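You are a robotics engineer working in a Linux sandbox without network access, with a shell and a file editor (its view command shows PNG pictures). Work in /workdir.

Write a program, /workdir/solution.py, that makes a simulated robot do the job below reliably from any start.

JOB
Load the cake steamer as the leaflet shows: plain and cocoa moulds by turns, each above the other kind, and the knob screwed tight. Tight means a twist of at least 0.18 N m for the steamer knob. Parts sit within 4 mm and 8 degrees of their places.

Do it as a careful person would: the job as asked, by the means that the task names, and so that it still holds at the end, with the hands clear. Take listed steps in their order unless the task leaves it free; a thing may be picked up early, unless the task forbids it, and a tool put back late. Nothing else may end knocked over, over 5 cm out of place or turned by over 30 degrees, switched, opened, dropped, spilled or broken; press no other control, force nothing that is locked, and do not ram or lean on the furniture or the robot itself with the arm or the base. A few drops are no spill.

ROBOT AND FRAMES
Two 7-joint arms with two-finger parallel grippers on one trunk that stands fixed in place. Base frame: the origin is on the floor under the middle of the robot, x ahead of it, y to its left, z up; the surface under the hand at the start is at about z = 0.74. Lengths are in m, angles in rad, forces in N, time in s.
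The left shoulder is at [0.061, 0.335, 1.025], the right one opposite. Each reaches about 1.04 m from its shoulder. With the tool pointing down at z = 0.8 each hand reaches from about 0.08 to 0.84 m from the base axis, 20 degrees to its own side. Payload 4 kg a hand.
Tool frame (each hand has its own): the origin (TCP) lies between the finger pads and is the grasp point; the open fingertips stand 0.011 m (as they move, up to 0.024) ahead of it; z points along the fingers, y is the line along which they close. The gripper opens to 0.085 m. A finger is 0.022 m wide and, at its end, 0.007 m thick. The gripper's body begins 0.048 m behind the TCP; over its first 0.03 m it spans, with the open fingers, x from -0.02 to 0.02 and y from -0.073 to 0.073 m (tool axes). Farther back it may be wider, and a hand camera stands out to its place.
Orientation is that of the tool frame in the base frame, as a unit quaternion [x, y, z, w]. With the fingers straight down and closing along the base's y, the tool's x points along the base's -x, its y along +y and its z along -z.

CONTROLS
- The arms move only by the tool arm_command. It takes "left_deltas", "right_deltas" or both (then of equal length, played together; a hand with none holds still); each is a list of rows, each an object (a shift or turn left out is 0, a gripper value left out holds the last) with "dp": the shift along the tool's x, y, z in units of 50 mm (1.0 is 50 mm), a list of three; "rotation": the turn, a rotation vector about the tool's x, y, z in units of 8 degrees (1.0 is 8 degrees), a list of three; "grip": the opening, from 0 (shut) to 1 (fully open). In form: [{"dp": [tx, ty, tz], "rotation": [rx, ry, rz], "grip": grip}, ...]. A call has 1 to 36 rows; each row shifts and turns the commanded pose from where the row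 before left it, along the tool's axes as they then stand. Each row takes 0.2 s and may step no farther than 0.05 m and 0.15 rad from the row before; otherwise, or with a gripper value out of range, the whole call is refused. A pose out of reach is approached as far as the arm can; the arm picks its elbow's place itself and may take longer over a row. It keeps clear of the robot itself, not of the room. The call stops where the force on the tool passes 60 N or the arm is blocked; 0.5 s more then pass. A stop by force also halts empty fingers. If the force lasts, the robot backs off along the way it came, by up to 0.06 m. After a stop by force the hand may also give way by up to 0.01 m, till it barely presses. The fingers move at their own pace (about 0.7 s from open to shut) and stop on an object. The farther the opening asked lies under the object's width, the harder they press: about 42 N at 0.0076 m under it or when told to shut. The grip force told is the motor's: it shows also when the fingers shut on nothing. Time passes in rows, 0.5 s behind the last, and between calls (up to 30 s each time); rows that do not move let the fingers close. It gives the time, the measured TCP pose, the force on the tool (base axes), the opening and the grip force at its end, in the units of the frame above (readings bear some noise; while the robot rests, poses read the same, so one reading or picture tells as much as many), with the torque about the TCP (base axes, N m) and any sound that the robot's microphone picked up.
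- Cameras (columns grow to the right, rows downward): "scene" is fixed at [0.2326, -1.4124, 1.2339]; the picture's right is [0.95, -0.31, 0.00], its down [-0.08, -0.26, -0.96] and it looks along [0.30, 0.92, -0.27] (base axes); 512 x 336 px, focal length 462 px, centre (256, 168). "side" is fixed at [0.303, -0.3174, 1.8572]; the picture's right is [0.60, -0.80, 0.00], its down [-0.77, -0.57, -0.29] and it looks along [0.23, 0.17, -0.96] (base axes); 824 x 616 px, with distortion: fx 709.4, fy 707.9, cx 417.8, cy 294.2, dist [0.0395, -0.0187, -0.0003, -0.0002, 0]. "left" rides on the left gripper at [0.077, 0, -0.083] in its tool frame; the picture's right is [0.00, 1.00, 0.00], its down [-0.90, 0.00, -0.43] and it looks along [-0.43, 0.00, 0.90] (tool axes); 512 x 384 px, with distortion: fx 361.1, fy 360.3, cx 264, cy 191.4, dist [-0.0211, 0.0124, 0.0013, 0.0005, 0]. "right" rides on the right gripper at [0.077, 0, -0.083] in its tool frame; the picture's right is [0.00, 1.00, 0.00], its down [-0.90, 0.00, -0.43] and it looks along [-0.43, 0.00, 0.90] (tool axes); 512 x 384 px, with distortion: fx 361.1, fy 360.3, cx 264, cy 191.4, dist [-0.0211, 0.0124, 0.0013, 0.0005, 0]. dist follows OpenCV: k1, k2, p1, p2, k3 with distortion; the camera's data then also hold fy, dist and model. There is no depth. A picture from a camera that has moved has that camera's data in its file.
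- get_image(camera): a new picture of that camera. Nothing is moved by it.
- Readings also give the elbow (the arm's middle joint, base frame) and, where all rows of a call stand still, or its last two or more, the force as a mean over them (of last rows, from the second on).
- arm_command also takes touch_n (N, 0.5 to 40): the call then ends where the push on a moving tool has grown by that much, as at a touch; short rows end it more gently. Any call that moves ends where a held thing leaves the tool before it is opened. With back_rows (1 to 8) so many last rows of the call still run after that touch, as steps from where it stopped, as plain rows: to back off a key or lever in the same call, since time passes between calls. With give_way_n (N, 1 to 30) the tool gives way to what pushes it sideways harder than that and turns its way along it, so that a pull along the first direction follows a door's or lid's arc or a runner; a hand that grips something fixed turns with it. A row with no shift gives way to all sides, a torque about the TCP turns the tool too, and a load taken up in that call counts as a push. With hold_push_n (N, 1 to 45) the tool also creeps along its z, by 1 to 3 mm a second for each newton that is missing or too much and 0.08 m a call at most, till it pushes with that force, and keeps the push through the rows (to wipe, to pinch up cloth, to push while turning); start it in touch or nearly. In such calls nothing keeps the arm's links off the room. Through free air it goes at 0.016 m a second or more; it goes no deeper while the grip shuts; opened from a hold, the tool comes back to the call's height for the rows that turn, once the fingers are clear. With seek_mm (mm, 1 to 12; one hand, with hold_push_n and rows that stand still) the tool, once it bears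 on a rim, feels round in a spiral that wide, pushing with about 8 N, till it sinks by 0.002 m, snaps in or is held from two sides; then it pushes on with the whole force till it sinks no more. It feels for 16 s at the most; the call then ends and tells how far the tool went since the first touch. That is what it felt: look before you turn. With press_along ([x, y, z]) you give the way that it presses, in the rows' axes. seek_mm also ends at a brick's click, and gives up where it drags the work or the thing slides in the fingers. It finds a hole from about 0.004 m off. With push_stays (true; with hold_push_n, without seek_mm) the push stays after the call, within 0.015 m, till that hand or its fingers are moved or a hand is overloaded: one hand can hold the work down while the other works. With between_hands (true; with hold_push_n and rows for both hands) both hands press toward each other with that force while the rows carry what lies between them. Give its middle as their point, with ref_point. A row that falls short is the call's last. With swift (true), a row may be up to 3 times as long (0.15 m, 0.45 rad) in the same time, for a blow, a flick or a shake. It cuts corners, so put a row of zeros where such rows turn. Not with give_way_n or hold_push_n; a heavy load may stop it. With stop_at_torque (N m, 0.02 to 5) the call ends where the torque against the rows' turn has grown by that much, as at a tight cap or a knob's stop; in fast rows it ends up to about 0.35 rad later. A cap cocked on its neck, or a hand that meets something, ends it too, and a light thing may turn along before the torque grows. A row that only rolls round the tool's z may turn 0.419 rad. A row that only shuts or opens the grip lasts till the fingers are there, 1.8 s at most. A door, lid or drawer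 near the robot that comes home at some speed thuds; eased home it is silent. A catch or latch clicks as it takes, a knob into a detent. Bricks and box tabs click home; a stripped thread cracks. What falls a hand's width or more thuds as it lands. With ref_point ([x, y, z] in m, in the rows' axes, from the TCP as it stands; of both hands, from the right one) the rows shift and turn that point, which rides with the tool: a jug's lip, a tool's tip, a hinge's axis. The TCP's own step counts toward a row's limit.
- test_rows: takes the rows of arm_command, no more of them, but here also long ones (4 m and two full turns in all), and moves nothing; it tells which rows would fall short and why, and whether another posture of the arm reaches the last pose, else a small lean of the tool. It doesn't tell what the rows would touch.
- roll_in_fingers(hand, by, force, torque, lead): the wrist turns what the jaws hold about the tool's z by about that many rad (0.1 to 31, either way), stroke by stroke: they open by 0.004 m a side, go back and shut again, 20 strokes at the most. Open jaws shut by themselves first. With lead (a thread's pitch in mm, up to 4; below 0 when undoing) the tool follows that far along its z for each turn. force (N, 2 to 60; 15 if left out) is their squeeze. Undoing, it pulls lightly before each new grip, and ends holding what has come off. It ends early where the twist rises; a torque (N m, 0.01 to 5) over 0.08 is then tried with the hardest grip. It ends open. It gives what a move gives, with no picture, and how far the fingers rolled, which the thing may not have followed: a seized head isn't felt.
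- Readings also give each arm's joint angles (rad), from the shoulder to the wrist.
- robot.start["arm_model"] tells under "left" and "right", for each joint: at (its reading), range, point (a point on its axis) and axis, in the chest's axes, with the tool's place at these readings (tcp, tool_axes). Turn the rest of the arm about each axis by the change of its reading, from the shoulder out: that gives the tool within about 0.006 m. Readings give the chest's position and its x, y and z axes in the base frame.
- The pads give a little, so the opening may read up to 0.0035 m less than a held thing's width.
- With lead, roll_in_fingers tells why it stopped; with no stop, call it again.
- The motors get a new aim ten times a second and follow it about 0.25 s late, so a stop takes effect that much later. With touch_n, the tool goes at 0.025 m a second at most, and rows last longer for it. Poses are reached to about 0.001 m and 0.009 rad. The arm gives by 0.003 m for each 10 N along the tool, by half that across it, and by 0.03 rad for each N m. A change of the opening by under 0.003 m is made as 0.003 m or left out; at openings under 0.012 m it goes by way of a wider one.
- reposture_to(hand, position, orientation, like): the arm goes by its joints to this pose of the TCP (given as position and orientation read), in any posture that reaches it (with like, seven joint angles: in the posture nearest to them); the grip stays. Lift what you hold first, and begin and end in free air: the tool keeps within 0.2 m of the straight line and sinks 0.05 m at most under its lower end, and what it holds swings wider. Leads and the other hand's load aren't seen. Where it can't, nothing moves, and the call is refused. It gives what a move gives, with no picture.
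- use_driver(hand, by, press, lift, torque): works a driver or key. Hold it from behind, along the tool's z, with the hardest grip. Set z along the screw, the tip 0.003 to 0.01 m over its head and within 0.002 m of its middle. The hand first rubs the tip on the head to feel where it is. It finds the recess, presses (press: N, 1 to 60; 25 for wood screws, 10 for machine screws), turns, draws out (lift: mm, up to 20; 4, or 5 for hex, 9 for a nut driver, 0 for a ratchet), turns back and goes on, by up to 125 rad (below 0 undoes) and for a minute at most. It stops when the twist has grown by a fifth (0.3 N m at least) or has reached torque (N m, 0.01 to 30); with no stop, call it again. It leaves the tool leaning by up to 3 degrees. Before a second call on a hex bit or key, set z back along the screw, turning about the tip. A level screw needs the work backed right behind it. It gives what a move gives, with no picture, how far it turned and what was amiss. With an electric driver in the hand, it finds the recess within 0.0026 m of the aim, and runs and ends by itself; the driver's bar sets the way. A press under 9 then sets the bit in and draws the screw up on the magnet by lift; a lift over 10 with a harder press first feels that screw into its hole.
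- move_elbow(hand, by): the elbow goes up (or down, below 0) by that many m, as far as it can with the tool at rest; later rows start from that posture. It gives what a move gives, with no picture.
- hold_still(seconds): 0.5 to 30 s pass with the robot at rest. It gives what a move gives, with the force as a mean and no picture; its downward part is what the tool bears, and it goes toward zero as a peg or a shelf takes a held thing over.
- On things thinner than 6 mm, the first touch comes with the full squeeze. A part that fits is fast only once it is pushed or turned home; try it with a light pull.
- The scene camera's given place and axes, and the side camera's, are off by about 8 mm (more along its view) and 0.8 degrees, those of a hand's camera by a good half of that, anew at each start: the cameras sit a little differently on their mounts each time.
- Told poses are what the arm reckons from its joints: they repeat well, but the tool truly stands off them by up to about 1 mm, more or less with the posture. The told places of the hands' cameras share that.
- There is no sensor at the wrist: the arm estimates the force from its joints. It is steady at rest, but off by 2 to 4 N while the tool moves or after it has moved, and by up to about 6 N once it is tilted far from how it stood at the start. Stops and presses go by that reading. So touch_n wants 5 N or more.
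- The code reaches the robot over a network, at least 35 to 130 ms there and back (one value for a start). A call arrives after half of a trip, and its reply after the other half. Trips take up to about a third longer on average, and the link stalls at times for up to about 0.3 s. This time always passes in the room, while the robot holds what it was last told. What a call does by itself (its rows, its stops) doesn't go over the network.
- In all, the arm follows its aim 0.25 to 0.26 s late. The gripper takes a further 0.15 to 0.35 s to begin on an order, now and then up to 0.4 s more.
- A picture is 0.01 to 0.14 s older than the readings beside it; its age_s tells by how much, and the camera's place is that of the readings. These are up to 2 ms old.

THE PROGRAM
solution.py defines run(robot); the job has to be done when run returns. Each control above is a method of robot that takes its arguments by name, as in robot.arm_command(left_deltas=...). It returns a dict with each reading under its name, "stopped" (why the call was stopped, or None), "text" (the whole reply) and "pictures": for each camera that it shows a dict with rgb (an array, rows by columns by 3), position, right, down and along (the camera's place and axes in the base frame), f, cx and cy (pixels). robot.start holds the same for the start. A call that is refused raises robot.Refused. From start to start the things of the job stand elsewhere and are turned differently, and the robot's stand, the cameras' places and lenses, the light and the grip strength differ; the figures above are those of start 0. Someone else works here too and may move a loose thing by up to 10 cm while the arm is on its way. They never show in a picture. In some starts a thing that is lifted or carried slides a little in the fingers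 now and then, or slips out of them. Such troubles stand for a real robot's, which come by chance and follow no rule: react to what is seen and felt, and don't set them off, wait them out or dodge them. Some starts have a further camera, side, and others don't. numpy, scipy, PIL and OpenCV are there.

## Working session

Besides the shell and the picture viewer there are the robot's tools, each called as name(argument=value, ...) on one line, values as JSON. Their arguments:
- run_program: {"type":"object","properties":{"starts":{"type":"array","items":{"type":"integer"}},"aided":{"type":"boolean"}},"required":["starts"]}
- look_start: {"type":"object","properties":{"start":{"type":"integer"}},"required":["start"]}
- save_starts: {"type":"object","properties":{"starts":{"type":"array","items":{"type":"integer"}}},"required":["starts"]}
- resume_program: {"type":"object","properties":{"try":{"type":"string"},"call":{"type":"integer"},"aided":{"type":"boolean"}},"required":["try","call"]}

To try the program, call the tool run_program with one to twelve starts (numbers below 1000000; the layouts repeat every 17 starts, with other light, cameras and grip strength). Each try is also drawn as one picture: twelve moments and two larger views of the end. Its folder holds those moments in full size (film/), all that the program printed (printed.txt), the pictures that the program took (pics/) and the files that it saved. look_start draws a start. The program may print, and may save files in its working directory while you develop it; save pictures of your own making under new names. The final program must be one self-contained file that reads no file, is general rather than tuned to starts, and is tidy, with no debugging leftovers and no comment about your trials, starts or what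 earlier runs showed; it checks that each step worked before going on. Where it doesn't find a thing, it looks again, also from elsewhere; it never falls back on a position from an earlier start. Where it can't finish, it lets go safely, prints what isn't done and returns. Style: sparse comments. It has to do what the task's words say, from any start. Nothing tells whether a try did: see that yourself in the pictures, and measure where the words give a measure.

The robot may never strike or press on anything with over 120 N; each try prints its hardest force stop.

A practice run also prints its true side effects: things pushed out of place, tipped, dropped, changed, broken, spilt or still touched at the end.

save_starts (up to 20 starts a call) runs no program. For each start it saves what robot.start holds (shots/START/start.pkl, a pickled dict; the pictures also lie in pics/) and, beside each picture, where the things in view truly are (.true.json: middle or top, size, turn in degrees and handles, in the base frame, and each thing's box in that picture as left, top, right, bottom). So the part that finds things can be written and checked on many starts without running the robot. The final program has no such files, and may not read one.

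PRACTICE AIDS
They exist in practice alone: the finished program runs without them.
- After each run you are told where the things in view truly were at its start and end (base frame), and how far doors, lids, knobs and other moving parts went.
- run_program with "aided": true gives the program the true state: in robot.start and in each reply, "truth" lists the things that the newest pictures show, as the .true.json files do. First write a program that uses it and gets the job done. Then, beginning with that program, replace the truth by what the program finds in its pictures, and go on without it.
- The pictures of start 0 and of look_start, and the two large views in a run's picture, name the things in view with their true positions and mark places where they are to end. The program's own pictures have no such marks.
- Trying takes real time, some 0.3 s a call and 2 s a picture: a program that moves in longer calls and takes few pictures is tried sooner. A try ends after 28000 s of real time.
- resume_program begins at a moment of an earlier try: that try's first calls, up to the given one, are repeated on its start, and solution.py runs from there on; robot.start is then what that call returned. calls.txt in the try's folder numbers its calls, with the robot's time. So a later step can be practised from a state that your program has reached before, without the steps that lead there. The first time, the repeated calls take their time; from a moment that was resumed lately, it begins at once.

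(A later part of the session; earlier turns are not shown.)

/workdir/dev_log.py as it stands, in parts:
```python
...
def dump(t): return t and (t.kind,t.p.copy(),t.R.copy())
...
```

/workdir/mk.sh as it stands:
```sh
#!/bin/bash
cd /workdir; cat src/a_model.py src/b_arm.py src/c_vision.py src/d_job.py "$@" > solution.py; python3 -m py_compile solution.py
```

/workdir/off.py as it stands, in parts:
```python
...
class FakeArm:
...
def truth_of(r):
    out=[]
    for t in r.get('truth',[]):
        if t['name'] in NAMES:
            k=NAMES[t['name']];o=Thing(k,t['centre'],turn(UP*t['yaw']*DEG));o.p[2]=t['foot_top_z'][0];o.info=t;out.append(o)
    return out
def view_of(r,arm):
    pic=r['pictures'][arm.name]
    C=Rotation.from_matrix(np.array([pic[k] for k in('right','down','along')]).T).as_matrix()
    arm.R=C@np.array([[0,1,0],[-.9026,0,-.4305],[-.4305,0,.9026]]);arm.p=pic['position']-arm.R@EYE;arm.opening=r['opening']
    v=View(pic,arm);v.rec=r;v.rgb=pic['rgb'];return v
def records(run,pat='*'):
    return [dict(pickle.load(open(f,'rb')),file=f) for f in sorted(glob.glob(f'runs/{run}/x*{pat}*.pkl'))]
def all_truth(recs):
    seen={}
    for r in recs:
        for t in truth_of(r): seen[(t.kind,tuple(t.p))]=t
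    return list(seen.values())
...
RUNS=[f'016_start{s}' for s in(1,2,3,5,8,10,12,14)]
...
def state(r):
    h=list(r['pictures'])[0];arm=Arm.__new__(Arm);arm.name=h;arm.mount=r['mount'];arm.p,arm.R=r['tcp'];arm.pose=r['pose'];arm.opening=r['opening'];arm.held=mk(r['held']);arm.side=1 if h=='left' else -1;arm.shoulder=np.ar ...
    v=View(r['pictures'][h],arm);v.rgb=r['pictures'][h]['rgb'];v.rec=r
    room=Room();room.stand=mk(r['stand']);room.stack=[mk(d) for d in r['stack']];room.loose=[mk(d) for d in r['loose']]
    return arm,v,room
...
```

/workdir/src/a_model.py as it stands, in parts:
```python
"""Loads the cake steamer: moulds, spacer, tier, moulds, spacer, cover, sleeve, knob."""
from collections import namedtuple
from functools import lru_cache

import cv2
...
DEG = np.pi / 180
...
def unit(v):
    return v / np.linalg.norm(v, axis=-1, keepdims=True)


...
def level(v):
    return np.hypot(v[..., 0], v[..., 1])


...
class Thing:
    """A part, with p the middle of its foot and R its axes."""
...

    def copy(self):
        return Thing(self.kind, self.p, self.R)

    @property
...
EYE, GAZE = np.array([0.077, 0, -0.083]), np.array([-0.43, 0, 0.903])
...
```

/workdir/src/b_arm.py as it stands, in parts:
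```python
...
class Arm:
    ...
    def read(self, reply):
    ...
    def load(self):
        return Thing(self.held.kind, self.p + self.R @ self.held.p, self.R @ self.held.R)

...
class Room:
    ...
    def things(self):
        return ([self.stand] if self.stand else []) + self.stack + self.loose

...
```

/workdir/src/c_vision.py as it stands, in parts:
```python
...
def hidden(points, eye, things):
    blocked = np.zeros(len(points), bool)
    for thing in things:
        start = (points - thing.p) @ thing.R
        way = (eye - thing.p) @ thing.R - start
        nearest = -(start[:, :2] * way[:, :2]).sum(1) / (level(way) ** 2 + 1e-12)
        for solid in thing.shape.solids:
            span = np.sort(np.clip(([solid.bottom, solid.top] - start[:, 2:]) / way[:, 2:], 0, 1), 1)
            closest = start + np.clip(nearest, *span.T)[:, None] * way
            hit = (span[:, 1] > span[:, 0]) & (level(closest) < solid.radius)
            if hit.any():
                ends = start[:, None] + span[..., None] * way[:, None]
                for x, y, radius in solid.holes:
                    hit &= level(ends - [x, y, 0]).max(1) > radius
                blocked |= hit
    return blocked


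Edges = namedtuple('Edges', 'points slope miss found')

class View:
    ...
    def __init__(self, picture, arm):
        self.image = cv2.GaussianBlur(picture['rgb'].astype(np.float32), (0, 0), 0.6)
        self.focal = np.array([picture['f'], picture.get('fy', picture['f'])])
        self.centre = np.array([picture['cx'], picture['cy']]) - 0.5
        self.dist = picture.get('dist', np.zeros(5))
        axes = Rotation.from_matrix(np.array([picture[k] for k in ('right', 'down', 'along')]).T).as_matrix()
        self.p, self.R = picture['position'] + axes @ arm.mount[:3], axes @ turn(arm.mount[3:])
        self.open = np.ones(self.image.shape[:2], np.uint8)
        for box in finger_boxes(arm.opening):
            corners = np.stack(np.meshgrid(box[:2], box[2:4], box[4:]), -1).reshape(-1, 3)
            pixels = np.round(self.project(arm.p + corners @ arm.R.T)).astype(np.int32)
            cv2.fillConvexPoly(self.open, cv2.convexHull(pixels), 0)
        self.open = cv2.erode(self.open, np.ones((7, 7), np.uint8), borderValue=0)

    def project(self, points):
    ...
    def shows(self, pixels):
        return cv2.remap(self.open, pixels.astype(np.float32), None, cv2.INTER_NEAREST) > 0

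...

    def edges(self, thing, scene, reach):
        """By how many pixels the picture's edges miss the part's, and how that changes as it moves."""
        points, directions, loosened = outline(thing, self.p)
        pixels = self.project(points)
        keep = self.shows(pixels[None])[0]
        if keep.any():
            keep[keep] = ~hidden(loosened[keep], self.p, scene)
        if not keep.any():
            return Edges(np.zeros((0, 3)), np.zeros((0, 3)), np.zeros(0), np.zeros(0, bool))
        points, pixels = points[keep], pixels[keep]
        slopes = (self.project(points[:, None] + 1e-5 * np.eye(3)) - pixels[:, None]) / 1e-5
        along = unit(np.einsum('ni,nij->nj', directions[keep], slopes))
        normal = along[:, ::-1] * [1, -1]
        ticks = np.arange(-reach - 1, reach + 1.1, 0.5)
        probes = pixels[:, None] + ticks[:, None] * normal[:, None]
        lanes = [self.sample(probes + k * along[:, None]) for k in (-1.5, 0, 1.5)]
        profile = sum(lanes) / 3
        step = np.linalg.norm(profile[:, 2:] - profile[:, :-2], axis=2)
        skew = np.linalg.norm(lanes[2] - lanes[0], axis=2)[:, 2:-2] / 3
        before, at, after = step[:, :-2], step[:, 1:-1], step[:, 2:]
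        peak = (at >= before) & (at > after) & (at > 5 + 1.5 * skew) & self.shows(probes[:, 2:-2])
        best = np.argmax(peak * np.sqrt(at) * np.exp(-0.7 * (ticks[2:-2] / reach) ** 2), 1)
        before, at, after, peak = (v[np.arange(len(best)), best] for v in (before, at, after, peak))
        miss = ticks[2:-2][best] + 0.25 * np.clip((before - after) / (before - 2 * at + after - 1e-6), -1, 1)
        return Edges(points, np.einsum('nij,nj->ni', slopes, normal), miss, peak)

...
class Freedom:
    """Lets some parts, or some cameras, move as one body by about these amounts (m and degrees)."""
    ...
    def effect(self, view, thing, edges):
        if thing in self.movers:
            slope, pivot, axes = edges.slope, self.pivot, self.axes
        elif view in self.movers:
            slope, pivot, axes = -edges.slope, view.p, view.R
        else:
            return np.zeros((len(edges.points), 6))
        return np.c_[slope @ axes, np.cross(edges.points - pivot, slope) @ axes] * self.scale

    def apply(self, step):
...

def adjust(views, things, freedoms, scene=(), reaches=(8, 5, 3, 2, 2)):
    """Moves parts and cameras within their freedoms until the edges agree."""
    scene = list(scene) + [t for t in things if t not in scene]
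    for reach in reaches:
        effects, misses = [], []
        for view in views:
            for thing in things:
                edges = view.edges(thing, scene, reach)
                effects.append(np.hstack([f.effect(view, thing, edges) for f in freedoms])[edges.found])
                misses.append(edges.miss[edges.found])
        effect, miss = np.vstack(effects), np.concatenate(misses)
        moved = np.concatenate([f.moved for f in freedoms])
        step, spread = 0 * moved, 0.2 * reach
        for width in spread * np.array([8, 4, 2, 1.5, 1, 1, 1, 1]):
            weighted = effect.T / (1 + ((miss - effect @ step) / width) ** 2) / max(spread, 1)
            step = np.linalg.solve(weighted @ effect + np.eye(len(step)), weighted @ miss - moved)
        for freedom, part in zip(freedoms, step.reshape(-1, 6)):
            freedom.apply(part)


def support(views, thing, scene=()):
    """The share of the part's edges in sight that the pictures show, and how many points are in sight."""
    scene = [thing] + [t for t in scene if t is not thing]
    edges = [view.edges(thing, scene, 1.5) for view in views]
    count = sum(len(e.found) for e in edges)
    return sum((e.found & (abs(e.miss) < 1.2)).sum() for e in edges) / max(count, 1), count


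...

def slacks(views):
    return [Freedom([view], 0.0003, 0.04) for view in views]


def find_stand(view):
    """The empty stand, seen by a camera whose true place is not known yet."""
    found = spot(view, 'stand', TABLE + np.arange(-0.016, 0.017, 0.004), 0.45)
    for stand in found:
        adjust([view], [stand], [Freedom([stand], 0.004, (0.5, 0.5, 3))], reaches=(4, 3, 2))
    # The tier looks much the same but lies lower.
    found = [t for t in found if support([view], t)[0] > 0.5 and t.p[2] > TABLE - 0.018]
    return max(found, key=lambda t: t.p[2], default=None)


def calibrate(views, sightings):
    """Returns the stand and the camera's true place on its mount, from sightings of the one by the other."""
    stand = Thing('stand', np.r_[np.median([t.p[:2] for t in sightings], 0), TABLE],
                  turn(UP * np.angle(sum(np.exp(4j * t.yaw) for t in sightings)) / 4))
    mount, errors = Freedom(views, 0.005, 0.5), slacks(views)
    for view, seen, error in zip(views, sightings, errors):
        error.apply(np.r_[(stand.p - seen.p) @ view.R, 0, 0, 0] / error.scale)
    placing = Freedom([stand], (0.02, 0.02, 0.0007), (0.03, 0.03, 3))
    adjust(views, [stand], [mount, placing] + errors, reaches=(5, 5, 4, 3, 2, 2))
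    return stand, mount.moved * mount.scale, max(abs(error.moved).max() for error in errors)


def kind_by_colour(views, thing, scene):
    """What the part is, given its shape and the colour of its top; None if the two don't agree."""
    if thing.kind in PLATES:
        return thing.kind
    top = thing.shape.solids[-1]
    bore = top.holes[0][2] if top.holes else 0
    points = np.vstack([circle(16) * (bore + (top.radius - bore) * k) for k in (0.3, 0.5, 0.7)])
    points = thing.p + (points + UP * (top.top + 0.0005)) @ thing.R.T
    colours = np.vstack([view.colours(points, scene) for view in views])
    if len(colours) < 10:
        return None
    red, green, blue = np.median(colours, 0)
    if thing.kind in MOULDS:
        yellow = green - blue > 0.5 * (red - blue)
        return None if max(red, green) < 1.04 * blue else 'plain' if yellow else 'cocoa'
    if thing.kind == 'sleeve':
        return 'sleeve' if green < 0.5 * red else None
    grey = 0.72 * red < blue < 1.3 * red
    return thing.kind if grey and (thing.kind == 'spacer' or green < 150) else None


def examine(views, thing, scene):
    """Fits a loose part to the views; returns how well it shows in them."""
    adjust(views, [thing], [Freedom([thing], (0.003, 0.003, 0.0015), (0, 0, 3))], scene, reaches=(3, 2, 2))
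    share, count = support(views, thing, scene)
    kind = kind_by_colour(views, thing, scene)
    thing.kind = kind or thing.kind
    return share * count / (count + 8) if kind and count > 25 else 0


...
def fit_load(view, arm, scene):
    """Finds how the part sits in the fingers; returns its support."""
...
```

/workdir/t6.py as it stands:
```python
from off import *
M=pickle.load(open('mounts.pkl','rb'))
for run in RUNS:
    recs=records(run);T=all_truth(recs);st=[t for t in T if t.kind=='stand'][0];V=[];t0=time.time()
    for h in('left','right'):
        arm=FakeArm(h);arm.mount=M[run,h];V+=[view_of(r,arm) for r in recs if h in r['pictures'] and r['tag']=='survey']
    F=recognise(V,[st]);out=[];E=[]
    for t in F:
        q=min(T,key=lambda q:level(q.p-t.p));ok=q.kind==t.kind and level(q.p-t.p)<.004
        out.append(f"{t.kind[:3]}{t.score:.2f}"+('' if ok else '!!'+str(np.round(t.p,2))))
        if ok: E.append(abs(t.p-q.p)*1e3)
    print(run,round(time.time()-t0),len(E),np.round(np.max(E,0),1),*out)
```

View /workdir/v/a.jpg

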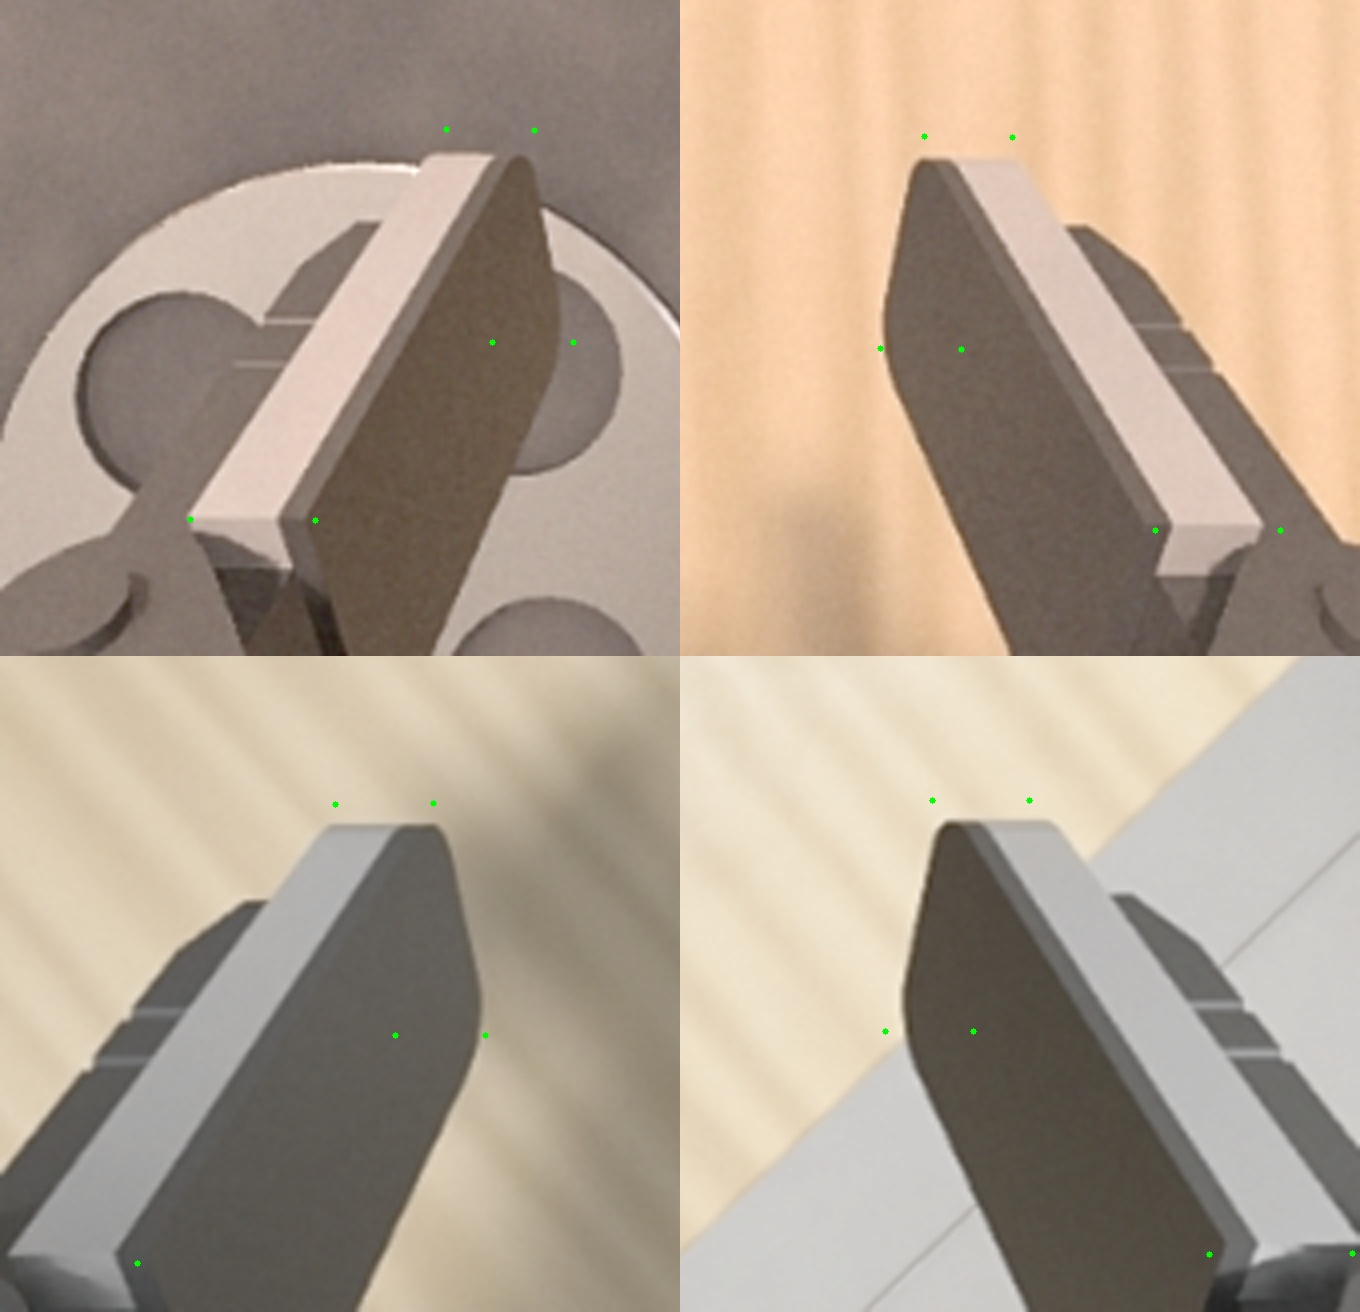

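```bash
cd /workdir && cat > t12.py <<'E'
from off import *
M=pickle.load(open('mounts.pkl','rb'));out={}
for run in RUNS+['019_start0','019_start3']:
  R=records(run)[:28];R=[r for r in R if r['tag'] in('find','cal','survey','look_at')];T=all_truth(R)
  for h in('left','right'):
    RR=[r for r in R if h in r['pictures']][-13:];arm=FakeArm(h);arm.mount=M.get((run,h),RR[-1].get('mount'))
    V=[view_of(r,arm) for r in RR];ref=view_of(RR[0],arm);ref.open=ref.open*0;TT=[t.copy() for t in T]
    m=Freedom(V+[ref],.003,.3);sl=[Freedom([v],.0005,.03) for v in V]
    adjust(V,TT,[m]+sl+[Freedom([t],(.0003,.0003,.0001),(0,0,.3)) for t in TT],reaches=(5,4,3,2,2))
    arm.mount=np.zeros(6);z=view_of(RR[0],arm);mount=np.r_[(ref.p-z.p)@z.R,Rotation.from_matrix(z.R.T@ref.R).as_rotvec()]
    out[run,h]=dict(mount=mount,rec=RR[0],median=np.median([r['pictures'][h]['rgb'] for r in RR],0).astype(np.uint8),opening=[r['opening'] for r in RR])
    print(run,h,np.round(mount[:3]*1e3,1),np.round(mount[3:]/DEG,2),set(out[run,h]['opening']))
pickle.dump(out,open('best_mounts.pkl','wb'))
E
python3 t12.py
python3 - <<'E'
c=open('/workdir/src/c_vision.py').read()
old=c[c.index('    def edges(self'):c.index('        slopes = (self.project')]
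new='''    def edges(self, thing, scene, reach):
        """By how many pixels the picture's edges miss the part's, and how that changes as it moves."""
        if thing is self.fingers:
            return self.trace(*thing.outline(), reach)
        points, directions, loosened = outline(thing, self.p)
        keep = self.shows(self.project(points)[None])[0]
        if keep.any():
            keep[keep] = ~hidden(loosened[keep], self.p, scene)
        if not keep.any():
            return Edges(np.zeros((0, 3)), np.zeros((0, 3)), np.zeros(0), np.zeros(0, bool))
        return self.trace(points[keep], directions[keep], reach, self.shows)

    def trace(self, points, directions, reach, shows=lambda pixels: True):
        pixels = self.project(points)
'''
c=c.replace(old,new).replace("directions[keep], slopes))","directions, slopes))").replace("& self.shows(probes[:, 2:-2])","& shows(probes[:, 2:-2])")
c=c.replace('''Edges = namedtuple(''','''class Fingers:
    """The wide open fingers, whose edges show where the camera sits on the hand."""
    LINES = np.array([[[0.011, 0.0440, 0.0093], [0.011, 0.0490, 0.0093]],
                      [[0.006, 0.0425, 0.0093], [-0.006, 0.0425, 0.0093]],
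                      [[-0.011, 0.0425, 0.004], [-0.011, 0.0425, -0.010]],
                      [[0.011, 0.0500, 0.007], [0.011, 0.0500, -0.020]],
                      [[0.011, 0.0445, 0.007], [0.011, 0.0445, -0.022]]])

    def __init__(self, arm):
        self.p, self.R = arm.p, arm.R

    def outline(self):
        lines = np.vstack([self.LINES, self.LINES * [1, -1, 1]]) @ self.R.T
        points = np.linspace(lines[:, 0], lines[:, 1], 10).reshape(-1, 3)
        return self.p + points, np.tile(lines[:, 1] - lines[:, 0], (10, 1))


Edges = namedtuple(''')
c=c.replace('''        self.open = np.ones(''','''        self.fingers = Fingers(arm)
        self.open = np.ones(''')
open('/workdir/src/c_vision.py','w').write(c)
E
./mk.sh; cat > t13.py <<'E'
from off import *
np.set_printoptions(suppress=True,linewidth=160,precision=2)
B=pickle.load(open('best_mounts.pkl','rb'));V=[]
for (run,h),b in B.items():
    arm=FakeArm(h);arm.mount=b['mount'];r=b['rec'];r['pictures'][h]['rgb']=b['median'];V.append(view_of(r,arm))
L=Fingers.LINES
free=[2,1,0,1,1]
for it,reach in enumerate((6,5,4,3,2,2,2,2)):
    rows=[]
    for v in V:
        f=v.fingers;f0=getattr(v,'f0',None) or (f.p,f.R);v.f0=f0;f.p,f.R=f0
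        fr=Freedom([f],.001,(.05,.05,.2),f.p+f.R@[0,0,0],f.R)
        adjust([v],[f],[fr],scene=(),reaches=(6,4,3)) if it>0 else None
        e=v.edges(f,[],reach);rows.append((e.miss,e.found,e.slope@f.R,(fr.moved*fr.scale)))
    miss,found,slope,mv=(np.array(x) for x in zip(*rows));miss=miss.reshape(-1,10,2,5);found=found.reshape(miss.shape);slope=slope.reshape(miss.shape+(3,))*np.array([[1,1,1],[1,-1,1]])[None,None,:,None,:]
    t=np.linspace(0,1,10)[None,:,None]+0*miss[...,0]
    for k in range(5):
        m=found[...,k];s=slope[...,k,free[k]][m];A=np.c_[s*(1-t[m]),s*t[m]];y=miss[...,k][m];w=np.ones(len(y))
        for _ in range(8): x=np.linalg.lstsq(A*w[:,None],y*w,rcond=None)[0];w=1/np.sqrt(1+((y-A@x)/.5)**2)
        L[k,:,free[k]]+=x if k else x.mean()
    mean=np.median(mv,0);L[...,0]+=mean[0];L[...,2]+=mean[2]
    print(it,'found',found.mean((0,1,2)),'med',np.median(abs(miss),(0,1,2)),'move',mv[:,:3].mean(0)*1e3,mv[:,:3].std(0)*1e3,mv[:,3:].std(0)/DEG)
print(np.round(L*1e3,2).tolist());print(mv[:,:3]*1e3)
E
sed -i 's/scene = list(scene) + \[t for t in things if t not in scene\]/scene = list(scene) + [t for t in things if t not in scene]/' src/c_vision.py; python3 t13.py
```

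```text
016_start1 left [-1.8  0.8  6.7] [-0.06  0.16  0.07] {0.0853}
016_start1 right [-3.5 -1.4 -4. ] [-0.44 -0.39  0.33] {0.0853}
016_start2 left [ 0.3 -1.  -5.9] [-0.38 -0.1  -0.53] {0.0853}
016_start2 right [ 5.7 -4.1  6.9] [ 0.5  -0.16  0.02] {0.0853}
016_start3 left [ 0.2  0.4 -1.8] [ 0.07 -0.2  -0.05] {0.0853}
016_start3 right [ 0.9  0.9 10.4] [0.14 0.67 0.13] {0.0853}
016_start5 left [ 0.9 -1.9 -9.4] [-0.1  -0.45  0.01] {0.0853}
016_start5 right [1.1 2.4 1.5] [0.14 0.03 0.11] {0.0853}
016_start8 left [-0.1 -0.9  3.6] [-0.01 -0.55  0.11] {0.0851}
016_start8 right [ 0.4 -0.4  5.2] [-0.08 -0.05 -0.23] {0.0851}
016_start10 left [ 1.6  5.8 -6.9] [ 0.17  0.21 -0.19] {0.0852}
016_start10 right [6.2 2.2 1.1] [-0.39 -0.5   0.32] {0.0852}
016_start12 left [-1.5  5.7  0. ] [-0.37 -0.05  0.35] {0.0852}
016_start12 right [-1.6 -2.2  3.9] [-0.05 -0.26  0.06] {0.0852}
016_start14 left [-3.1 -3.  -8. ] [-1.05 -0.04 -0.22] {0.0851}
016_start14 right [ 3.2  5.4 10.8] [ 0.12 -0.21  0.6 ] {0.0851}
019_start0 left [ 1.2 -1.2 -6.7] [-0.13 -0.14  0.17] {0.0851}
019_start0 right [1.2 5.1 7.5] [-0.25  0.31  0.31] {0.0851}
019_start3 left [ 0.3  0.4 -1.7] [ 0.05 -0.2  -0.06] {0.0853}
019_start3 right [ 1.   0.8 10.4] [0.13 0.67 0.13] {0.0853}
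0 found [0.81 0.9  1.   0.91 0.91] med [4.97 2.01 2.44 2.31 2.84] move [0. 0. 0.] [0. 0. 0.] [0. 0. 0.]
1 found [0.95 1.   1.   0.98 0.93] med [0.15 0.14 2.89 0.44 1.55] move [-0.74  0.81  0.41] [0.28 0.24 0.85] [0.   0.   0.07]
2 found [0.95 1.   1.   0.98 0.99] med [0.14 0.13 0.09 0.12 0.08] move [-0.05  0.87  0.48] [0.3  0.31 0.83] [0.01 0.   0.06]
3 found [0.95 1.   1.   0.98 0.98] med [0.14 0.12 0.07 0.1  0.09] move [0.09 0.87 0.04] [0.3  0.31 0.83] [0.01 0.   0.06]
4 found [0.94 1.   1.   0.98 0.98] med [0.14 0.13 0.07 0.11 0.09] move [0.09 0.87 0.04] [0.3  0.31 0.83] [0.01 0.   0.06]
5 found [0.94 1.   1.   0.98 0.98] med [0.14 0.13 0.06 0.11 0.08] move [0.09 0.87 0.04] [0.3  0.31 0.83] [0.01 0.   0.06]
6 found [0.94 1.   1.   0.98 0.97] med [0.14 0.12 0.07 0.11 0.08] move [0.09 0.87 0.04] [0.3  0.31 0.83] [0.01 0.   0.06]
7 found [0.94 1.   1.   0.98 0.98] med [0.14 0.13 0.06 0.11 0.08] move [0.09 0.87 0.04] [0.3  0.31 0.83] [0.01 0.   0.06]
[[[10.08, 44.0, 8.04], [10.08, 49.0, 8.04]], [[5.08, 42.38, 9.83], [-6.92, 42.41, 9.83]], [[-10.74, 42.5, 4.53], [-10.75, 42.5, -9.47]], [[10.08, 49.79, 7.53], [10.08, 49.9, -19.47]], [[10.08, 44.69, 7.53], [10.08, 44.74, -21.47]]]
[[ 0.15  0.73 -0.96]
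 [ 0.67  1.01  0.31]
 [ 0.15  0.71 -0.9 ]
 [-0.01  0.49  1.02]
 [ 0.11  0.6  -0.59]
 [ 0.36  0.64  0.91]
 [-0.07  0.64 -0.96]
 [-0.07  1.3   0.77]
 [-0.19  1.19 -0.31]
 [-0.04  1.06  1.51]
 [-0.19  0.73 -0.34]
 [-0.07  0.76  0.95]
 [-0.33  0.59 -0.81]
 [ 0.35  1.23  0.7 ]
 [ 0.54  0.69 -0.99]
 [-0.37  1.25  0.75]
 [ 0.53  0.6  -0.94]
 [-0.25  1.67  0.42]
 [ 0.01  0.66 -0.61]
 [ 0.48  0.8   0.86]]
```

```bash
cd /workdir && cat > t14.py <<'E'
from off import *
np.set_printoptions(suppress=True,linewidth=160,precision=2)
rows={'left':[],'right':[]}
for run in('007_start0','009_start0','019_start0','019_start3'):
    for r in records(run):
        if not r.get('held'): continue
        h=list(r['pictures'])[0];p,R=r['tcp'];k,hp,hR=r['held'];T=[t for t in truth_of(r) if t.kind==k]
        if not T: continue
        t=min(T,key=lambda t:np.linalg.norm(t.p-p))
        if np.linalg.norm(t.p-p)<.05: rows[h].append(np.r_[((t.p-p)@R)[1]*1e3,R[:2,1],np.arctan2(-R[2,0],-R[2,2])/DEG,r['tag'].startswith('lift')])
for h,a in rows.items():
    a=np.array(a);print(h,len(a),a[:,0].mean(),a[:,0].std())
    A=np.c_[np.ones(len(a)),a[:,1:3]];x=np.linalg.lstsq(A,a[:,0],rcond=None)[0];print(' const, world x, world y',x,'res',(a[:,0]-A@x).std())
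E
python3 t14.py
```

```text
left 30 -0.04264570461781305 0.2943147225030676
 const, world x, world y [-0.05  0.02 -0.12] res 0.28205340201162976
right 37 0.34707234788181274 0.8398167540938373
 const, world x, world y [ 0.05  0.64 -0.58] res 0.5558046512280359
```

```bash
cd /workdir && python3 - <<'E'
c=open('/workdir/src/c_vision.py').read()
old=c[c.index('    LINES = '):c.index('Edges = namedtuple(')]
new='''    LINES = np.array([[[10.2, 44.0, 8.0], [10.2, 49.0, 8.0]],
                      [[5.2, 42.4, 9.8], [-6.8, 42.4, 9.8]],
                      [[-10.65, 42.5, 4.5], [-10.65, 42.5, -9.5]],
                      [[10.2, 49.8, 7.5], [10.2, 49.9, -19.5]],
                      [[10.2, 44.7, 7.5], [10.2, 44.75, -21.5]]]) / 1000

    def __init__(self, arm):
        self.p, self.R = arm.p, arm.R

    def outline(self):
        lines = (np.vstack([self.LINES, self.LINES * [1, -1, 1]]) + [0, 0.00085, 0]) @ self.R.T
        points = np.linspace(lines[:, 0], lines[:, 1], 10).reshape(-1, 3)
        return self.p + points, np.tile(lines[:, 1] - lines[:, 0], (10, 1))


'''
open('/workdir/src/c_vision.py','w').write(c.replace(old,new))
E
./mk.sh; cat > t15.py <<'E'
from off import *
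np.set_printoptions(suppress=True,linewidth=160,precision=2)
B=pickle.load(open('best_mounts.pkl','rb'))
for run in('019_start0','019_start3'):
  for h in('left','right'):
    F=[];H=[]
    for r in records(run):
        if h not in r['pictures']: continue
        r['mount']=B[run,h]['mount'];arm,v,room=state(r);f=v.fingers
        if arm.opening>.0835:
            fr=Freedom([f],.001,(.05,.05,.2),f.p,f.R);adjust([v],[f],[fr],reaches=(6,4,3,2));F.append(np.r_[(fr.moved*fr.scale)[:3]*1e3,arm.opening*1e3])
        if arm.held:
            arm.held.p[1]=0;fit_load(v,arm,room.things());H.append((arm.held.kind,round(float((arm.held.p+arm.held.R[:,2]*.025)[1]*1e3),2)))
    F=np.array(F);print(run,h,'fingers y',F[:,1],'\n  held',H)
E
python3 t15.py
```

```text
019_start0 left fingers y [-0.83 -1.18 -1.   -1.05 -1.32 -1.11 -0.98 -1.2  -1.06 -1.23 -0.87 -1.17 -0.84 -1.2  -0.96 -1.52] 
  held [('plain', -0.18), ('plain', -0.3), ('plain', -0.17), ('plain', -0.05), ('cocoa', 0.03)]
019_start0 right fingers y [-0.29 -0.22 -0.   -0.53 -0.05 -0.29 -0.35 -0.47 -0.65 -0.18 -0.23 -0.38 -0.29 -0.09 -0.    0.57 -0.24 -0.31 -0.29] 
  held [('plain', 0.82), ('cocoa', -0.12), ('spacer', 0.93), ('spacer', 0.55), ('tier', 0.74), ('plain', 0.78), ('cocoa', 0.24), ('plain', 0.09), ('cocoa', 1.07)]
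019_start3 left fingers y [-0.98 -1.05 -1.36 -0.88 -0.92 -1.09 -1.3  -1.09 -1.4  -1.23 -0.86 -1.03 -1.17 -1.34 -0.83] 
  held [('plain', -0.09)]
019_start3 right fingers y [-0.72 -1.06 -0.42 -1.21 -1.09 -0.93 -0.99 -1.11 -0.93 -0.99 -1.11 -1.1  -1.   -0.3  -1.18 -0.59] 
  held [('cocoa', 0.11), ('plain', -0.46), ('cocoa', -0.25), ('spacer', -0.08)]
```

```bash
cd /workdir && cat > t16.py <<'E'
from off import *
np.set_printoptions(suppress=True,linewidth=160,precision=2)
for run in('019_start0','019_start3'):
    L=pickle.load(open(f'runs/{run}/log.pkl','rb'))
    for r in records(run)[:40:4]:
        h=list(r['pictures'])[0];pic=r['pictures'][h];k,kw,rep=L[r['call']-1];p,R=r['tcp']
        C=np.array([pic[k] for k in('right','down','along')]).T
        s=''
        if h+'_position' in rep:
            p2=np.array(rep[h+'_position']);R2=Rotation.from_quat(rep[h+'_orientation']).as_matrix();s=((pic['position']-p2)@R2*1e3,(p2-p)*1e3,Rotation.from_matrix(R.T@R2).as_rotvec()/DEG)
        print(h,(pic['position']-p)@R*1e3,(R.T@C)[:,2]*100,(R.T@C)[:,0]*100,s,pic.get('age_s'))
print(rep.keys(),rep['text'],L[r['call']-2][2][h+'_orientation'],{k:v for k,v in pic.items() if k!='rgb'})
E
python3 t16.py
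```

```text
left [ 77.4   -0.69 -81.97] [-42.91   0.14  90.33] [ -0.12 100.    -0.21]  0.114
left [ 77.35  -1.09 -81.97] [-43.16   0.02  90.21] [ -0.09 100.01  -0.07]  0.098
left [ 77.11  -0.99 -81.77] [-43.16   0.12  90.21] [  0.17 100.01  -0.06]  0.107
left [ 77.43  -0.65 -81.92] [-42.92   0.03  90.32] [  0.03 100.01  -0.03]  0.115
right [ 77.29  -0.66 -83.24] [-43.05  -0.17  90.26] [ -0.03 100.     0.17]  0.088
right [ 77.28  -1.06 -83.2 ] [-43.13  -0.12  90.23] [ -0.12 100.     0.08]  0.105
right [ 76.73  -1.03 -83.28] [-43.05  -0.05  90.25] [-0.06 99.99  0.02]  0.117
left [ 77.28  -1.09 -81.88] [-43.07   0.28  90.25] [  0.03 100.    -0.29]  0.096
left [ 77.32  -0.98 -81.97] [-43.04   0.18  90.26] [  0.02 100.    -0.18]  0.105
right [ 76.81  -1.06 -83.87] [-43.03   0.12  90.26] [ -0.15 100.    -0.2 ]  0.091
left [ 77.18  -1.   -81.73] [-42.83   0.19  90.37] [  0.06 100.    -0.19]  0.045
left [ 77.19  -0.9  -82.13] [-43.1    0.09  90.24] [  0.13 100.    -0.03]  0.044
left [ 77.47  -1.39 -82.05] [-43.18   0.1   90.2 ] [ 0.31 99.99  0.05]  0.027
left [ 77.05  -1.16 -81.8 ] [-43.     0.09  90.29] [  0.21 100.    -0.01]  0.023
right [ 75.96  -0.4  -83.63] [-43.1    0.05  90.24] [ -0.05 100.    -0.07]  0.041
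right [ 76.67  -0.82 -83.73] [-43.15  -0.08  90.22] [ -0.04 100.     0.06]  0.019
right [ 77.47  -1.06 -83.81] [-43.01  -0.02  90.28] [  0.06 100.     0.05]  0.023
left [ 77.48  -1.02 -81.66] [-43.07   0.21  90.25] [  0.21 100.    -0.13]  0.034
right [ 77.19  -1.07 -83.36] [-43.19  -0.08  90.18] [  0.05 100.01   0.11]  0.023
right [ 76.93  -0.6  -83.57] [-43.18   0.07  90.21] [ -0.06 100.    -0.11]  0.033
dict_keys(['stopped', 'text', 'taken', 'truth']) taken [0.898, -0.418, -0.126, -0.057] {'position': array([0.56, 0.02, 0.9 ]), 'right': array([-0.77, -0.64,  0.  ]), 'down': array([-0.48,  0.57,  0.66]), 'along': array([-0.43,  0.5 , -0.75]), 'f': 361.1, 'cx': 264.0, 'cy': 191.4, 'fy': 360.3, 'dist': array([-0.02,  0.01,  0.  ,  0.  ,  0.  ]), 'model': 'radial', 'age_s': 0.033}
```

```bash
cd /workdir && python3 - <<'E'
c=open('/workdir/src/c_vision.py').read()
c=c.replace("(np.vstack([self.LINES, self.LINES * [1, -1, 1]]) + [0, 0.00085, 0]) @","np.vstack([self.LINES, self.LINES * [1, -1, 1]]) @")
open('/workdir/src/c_vision.py','w').write(c)
o=open('off.py').read()
o=o.replace("arm.p=pic['position']-arm.R@EYE;","arm.p=pic['position']-arm.R@{'left':[.07728,-.00098,-.0819],'right':[.077,-.0009,-.0835]}[arm.name];")
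open('off.py','w').write(o)
E
./mk.sh; python3 t13.py | tail -23 | head -3
```

```text
6 found [0.94 1.   1.   1.   1.  ] med [0.15 0.14 0.07 0.12 0.08] move [-0.02 -0.07  0.06] [0.32 0.33 0.28] [0.01 0.   0.06]
7 found [0.94 1.   1.   1.   1.  ] med [0.15 0.14 0.07 0.12 0.08] move [-0.02 -0.07  0.06] [0.32 0.33 0.28] [0.01 0.   0.06]
[[[10.18, 44.0, 8.53], [10.18, 49.0, 8.53]], [[5.18, 42.16, 9.65], [-6.82, 42.22, 9.65]], [[-10.49, 42.5, 4.35], [-10.51, 42.5, -9.65]], [[10.18, 49.92, 7.35], [10.18, 50.01, -19.65]], [[10.18, 44.81, 7.35], [10.18, 44.84, -21.65]]]
```

```bash
cd /workdir && python3 - <<'E'
c=open('/workdir/src/c_vision.py').read()
old=c[c.index('    LINES = '):c.index('    def __init__(self, arm):\n        self.p, self.R = arm.p')]
new='''    LINES = np.array([[[10.2, 44.0, 8.55], [10.2, 49.0, 8.55]],
                      [[5.2, 42.2, 9.65], [-6.8, 42.2, 9.65]],
                      [[-10.5, 42.5, 4.35], [-10.5, 42.5, -9.65]],
                      [[10.2, 49.95, 7.35], [10.2, 49.95, -19.65]],
                      [[10.2, 44.8, 7.35], [10.2, 44.8, -21.65]]]) / 1000

'''
c=c.replace(old,new)
c=c.replace('''        if thing in self.movers:
            slope, pivot, axes = edges.slope, self.pivot, self.axes
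        elif view in self.movers:
            slope, pivot, axes = -edges.slope, view.p, view.R
        else:
            return np.zeros((len(edges.points), 6))
''','''        if (thing in self.movers) == (view in self.movers):
            return np.zeros((len(edges.points), 6))
        if view in self.movers:
            slope, pivot, axes = -edges.slope, view.p, view.R
        else:
            slope, pivot, axes = edges.slope, self.pivot, self.axes
''')
c=c.replace('''def adjust(views, things, freedoms, scene=(), reaches=(8, 5, 3, 2, 2)):''','''def adjust(views, things, freedoms, scene=(), reaches=(8, 5, 3, 2, 2), fingers=False):''')
c=c.replace('''            for thing in things:
                edges = view.edges''','''            for thing in things + [view.fingers] * fingers:
                edges = view.edges''')
old=c[c.index('def slacks('):c.index('def find_stand(')]
c=c.replace(old,'')
old=c[c.index('    mount, errors = Freedom(views'):c.index('def kind_by_colour')]
new='''    mount = Freedom(views, 0.005, 0.5)
    errors = [Freedom([view, view.fingers], 0.0005, 0.04, axes=view.R) for view in views]
    for view, seen, error in zip(views, sightings, errors):
        error.apply(np.r_[(stand.p - seen.p) @ view.R, 0, 0, 0] / error.scale)
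    freedoms = [mount, Freedom([stand], (0.02, 0.02, 0.0007), (0.03, 0.03, 3))] + errors
    adjust(views, [stand], freedoms, reaches=(5, 4, 3))
    freedoms += [Freedom([view.fingers], 0.0002, 0.3) for view in views]
    adjust(views, [stand], freedoms, reaches=(8, 6, 4, 3, 2, 2), fingers=True)
    shown = min(support(views, stand)[0], np.mean([support([view], view.fingers)[0] for view in views]))
    sound = shown > 0.6 and max(abs(error.moved).max() for error in errors) < 5
    return (stand, mount.moved * mount.scale) if sound else None


'''
c=c.replace(old,new)
c=c.replace('''    adjust(views, [thing], [Freedom([thing], (0.003, 0.003, 0.0015), (0, 0, 3))], scene, reaches=(3, 2, 2))
''','''    views = [copy(view) for view in views]
    freedoms = [Freedom([thing], (0.003, 0.003, 0.0015), (0, 0, 3))]
    freedoms += [Freedom([view], 0.0006) for view in views if len(views) > 1]
    adjust(views, [thing], freedoms, scene, reaches=(3, 2, 2))
''')
open('/workdir/src/c_vision.py','w').write(c)
a=open('/workdir/src/a_model.py').read()
a=a.replace("from collections import namedtuple\n","from collections import namedtuple\nfrom copy import copy\n")
a=a.replace('''    def copy(self):
        return Thing(self.kind, self.p, self.R)
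''','''    def copy(self):
        return Thing(self.kind, self.p, self.R)
''')
open('/workdir/src/a_model.py','w').write(a)
E
./mk.sh; cat > t17.py <<'E'
from off import *
np.set_printoptions(suppress=True,linewidth=160,precision=2)
B=pickle.load(open('best_mounts.pkl','rb'));D=[];M={}
for (run,h),b in B.items():
    R=[r for r in records(run)[:28] if r['tag'] in('find','cal','survey','look_at')];RR=[r for r in R if h in r['pictures']][-13:-8];arm=FakeArm(h);V=[]
    for r in RR:
        v=view_of(r,arm);arm.p,arm.R=r['tcp'];v.fingers=Fingers(arm);V.append(v)
    seen=[(v,s) for v in V for s in[find_stand(v)] if s];t0=time.time()
    st,m=calibrate(*map(list,zip(*seen)));d=m-b['mount'];D.append(np.r_[d[:3]*1e3,d[3:]/DEG]);M[run,h]=m
    T=[t for t in all_truth(R) if t.kind=='stand'][0]
    print(run,h,len(seen),D[-1],'stand',(st.p-T.p)*1e3,round(support(V,st)[0],2),round(np.mean([support([v],v.fingers)[0] for v in V]),2),round(time.time()-t0,1))
print(np.mean(D,0),np.std(D,0));pickle.dump(M,open('mounts.pkl','wb'))
E
python3 t17.py; python3 t6.py
```

```text
016_start1 left 5 [-0.08  0.43  0.23  0.07  0.1  -0.04] stand [-0.34 -0.13 -0.64] 0.92 0.97 0.3
016_start1 right 5 [-0.15  0.67  0.35  0.14  0.05 -0.15] stand [-0.24  0.05 -1.31] 0.91 0.95 0.3
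016_start2 left 5 [0.31 0.3  0.06 0.12 0.01 0.04] stand [-0.66 -0.46 -0.75] 0.91 0.94 0.4
016_start2 right 5 [ 0.77 -0.07 -0.57  0.06 -0.06 -0.02] stand [ 0.22  0.04 -0.58] 0.9 0.96 0.3
016_start3 left 5 [ 0.09  0.2  -0.07  0.03  0.04 -0.04] stand [-0.38  0.54 -0.65] 0.92 0.91 0.3
016_start3 right 5 [ 0.62  0.38 -0.33  0.13 -0.14  0.06] stand [ 0.13  0.47 -0.95] 0.9 0.94 0.3
016_start5 left 5 [ 0.24 -0.07  0.25 -0.02 -0.04  0.08] stand [ 0.04 -0.09 -0.68] 0.9 0.89 0.3
016_start5 right 5 [-0.49 -0.04 -0.44  0.06  0.02 -0.08] stand [-0.39 -0.07 -0.9 ] 0.9 0.91 0.3
016_start8 left 5 [-0.87 -0.05 -0.38 -0.03  0.18 -0.  ] stand [ 0.07  0.31 -0.84] 0.93 0.97 0.3
016_start8 right 5 [ 0.05  0.68 -1.05  0.2  -0.03 -0.04] stand [ 0.08  1.46 -0.13] 0.9 0.94 0.3
016_start10 left 5 [-0.04  0.54 -0.62  0.14 -0.01 -0.02] stand [ 0.29  0.12 -0.22] 0.91 0.95 0.4
016_start10 right 5 [ 0.16  0.09 -0.67  0.11 -0.02 -0.12] stand [ 0.26 -0.03 -0.72] 0.9 0.95 0.3
016_start12 left 5 [-0.04  0.07 -0.18  0.13  0.09 -0.12] stand [-0.38 -0.12 -0.7 ] 0.9 0.92 0.3
016_start12 right 5 [-0.18  0.13 -0.11  0.01 -0.04 -0.01] stand [-0.47 -0.74 -0.89] 0.9 0.95 0.3
016_start14 left 5 [0.21 0.64 0.44 0.11 0.06 0.02] stand [-0.32  0.23 -0.99] 0.9 0.94 0.3
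016_start14 right 5 [-0.23 -0.31 -0.63  0.04 -0.06 -0.03] stand [-0.74  0.08 -0.92] 0.89 0.93 0.3
019_start0 left 5 [ 0.36  0.73  0.17  0.13 -0.04 -0.02] stand [ 0.43  0.05 -0.79] 0.91 0.95 0.4
019_start0 right 5 [-0.7  -0.25 -0.31  0.11 -0.02 -0.22] stand [-1.04  0.69 -1.24] 0.89 0.91 0.3
019_start3 left 5 [ 0.02  0.65 -0.03  0.11  0.05 -0.1 ] stand [-0.3   0.55 -0.66] 0.92 0.91 0.3
019_start3 right 5 [ 0.37  0.33 -0.37  0.13 -0.11 -0.02] stand [ 0.27  0.53 -0.99] 0.89 0.95 0.3
[ 0.02  0.25 -0.21  0.09  0.   -0.04] [0.39 0.32 0.38 0.06 0.07 0.07]
016_start1 9 14 [1.  0.9 1.9] pla0.94 tie0.93 cov0.91 coc0.88 coc0.87 pla0.86 sle0.85 spa0.83 pla0.80 pla0.80 coc0.80 spa0.76 coc0.74 kno0.67
016_start2 10 14 [1.  1.1 1.5] cov0.96 tie0.94 sle0.89 coc0.88 coc0.88 pla0.85 coc0.85 spa0.85 pla0.84 pla0.84 spa0.84 coc0.83 pla0.82 kno0.74
016_start3 9 14 [0.8 1.4 2.4] cov0.94 tie0.93 coc0.93 coc0.89 coc0.89 sle0.88 pla0.85 spa0.85 spa0.85 pla0.85 pla0.83 coc0.83 pla0.79 kno0.59
016_start5 10 14 [1.  1.7 1.6] cov0.97 tie0.90 spa0.90 pla0.86 coc0.85 coc0.84 pla0.84 coc0.84 spa0.82 pla0.82 sle0.82 coc0.80 kno0.78 pla0.76
016_start8 8 14 [1.5 1.2 1.9] tie0.93 pla0.90 coc0.89 coc0.89 cov0.89 coc0.88 spa0.86 sle0.85 pla0.83 spa0.81 pla0.80 kno0.77 coc0.70 pla0.70
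016_start10 10 14 [0.8 1.2 2.6] cov0.95 coc0.93 tie0.93 coc0.93 pla0.90 coc0.89 spa0.89 coc0.88 spa0.87 sle0.86 pla0.83 pla0.82 pla0.77 kno0.76
016_start12 9 14 [1.7 1.2 1.1] tie0.93 cov0.91 coc0.91 pla0.89 pla0.89 spa0.86 pla0.86 coc0.85 sle0.84 coc0.83 spa0.82 coc0.79 kno0.77 pla0.76
016_start14 9 14 [1.  1.2 2. ] cov0.95 tie0.91 kno0.87 pla0.87 coc0.86 coc0.86 coc0.84 spa0.83 pla0.83 coc0.82 sle0.82 spa0.80 pla0.79 pla0.77
```

```bash
cd /workdir && cat > t18.py <<'E'
from off import *
np.set_printoptions(suppress=True,linewidth=160,precision=2)
M=pickle.load(open('mounts.pkl','rb'));rows={}
for (run,h),m in M.items():
    R=[r for r in records(run)[:28] if r['tag'] in('find','cal','survey','look_at')];T=all_truth(R);arm=FakeArm(h);arm.mount=m
    V=[view_of(r,arm) for r in R if h in r['pictures']][-13:];TT=[t.copy() for t in T]
    adjust(V,TT,[Freedom([v],.0005,.02) for v in V]+[Freedom([t],(.0005,.0005,.001),(0,0,.3)) for t in TT],reaches=(4,3,2,2))
    for t,q in zip(TT,T):
        A=[];y=[]
        for v in V:
            e=v.edges(t,TT,2);ok=e.found&(abs(e.miss)<1.2);rad=(e.points-t.p)*[1,1,0];big=level(rad)>t.radius-.001
            A.append(np.c_[e.slope,(e.slope*unit(rad)).sum(1)*big,(e.slope*rad).sum(1)/t.radius*~big][ok]);y.append(e.miss[ok])
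        A=np.vstack(A);y=np.concatenate(y)
        if len(y)>150:
            x=np.linalg.lstsq(A,y,rcond=None)[0];rows.setdefault((t.kind,h),[]).append(np.r_[t.p[2]-q.p[2],t.p[2]-q.p[2]+x[2],x[3:]]*1e3)
for k in sorted(rows): print(k,len(rows[k]),'dz, dz with size, dR, dinner',np.median(rows[k],0),np.std(rows[k],0))
E
python3 t18.py
```

```text
('cocoa', 'left') 32 dz, dz with size, dR, dinner [0.1  0.1  0.03 0.  ] [0.36 0.37 0.07 0.  ]
('cocoa', 'right') 30 dz, dz with size, dR, dinner [ 0.43  0.33 -0.08  0.  ] [0.39 0.45 0.14 0.  ]
('cover', 'right') 10 dz, dz with size, dR, dinner [ 0.42  0.38  0.1  -0.91] [0.39 0.45 0.04 0.3 ]
('knob', 'left') 5 dz, dz with size, dR, dinner [ 0.39  0.13 -0.28  0.  ] [0.8  0.86 0.04 0.  ]
('knob', 'right') 9 dz, dz with size, dR, dinner [ 0.74  0.61 -0.27  0.  ] [0.76 0.84 0.08 0.  ]
('plain', 'left') 20 dz, dz with size, dR, dinner [ 0.27  0.27 -0.04  0.  ] [0.26 0.28 0.06 0.  ]
('plain', 'right') 20 dz, dz with size, dR, dinner [ 0.88  1.02 -0.08  0.  ] [0.4  0.38 0.06 0.  ]
('sleeve', 'left') 10 dz, dz with size, dR, dinner [-0.27 -0.49  0.06 -0.26] [0.32 0.34 0.06 0.14]
('sleeve', 'right') 7 dz, dz with size, dR, dinner [-0.32 -0.66  0.1  -0.46] [0.18 0.33 0.04 0.12]
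('spacer', 'left') 18 dz, dz with size, dR, dinner [-0.43 -0.52  0.13 -0.12] [0.32 0.33 0.03 0.14]
('spacer', 'right') 13 dz, dz with size, dR, dinner [-0.11 -0.22  0.13 -0.24] [0.49 0.58 0.04 0.18]
('stand', 'left') 10 dz, dz with size, dR, dinner [-0.23 -0.29 -0.24  0.31] [0.25 0.25 0.03 0.03]
('stand', 'right') 10 dz, dz with size, dR, dinner [-0.04 -0.11 -0.15  0.29] [0.28 0.27 0.03 0.05]
('tier', 'left') 10 dz, dz with size, dR, dinner [-0.31 -0.41 -0.13  0.27] [0.3  0.32 0.04 0.02]
('tier', 'right') 1 dz, dz with size, dR, dinner [ 0.21  0.4  -0.51  0.15] [0. 0. 0. 0.]
```

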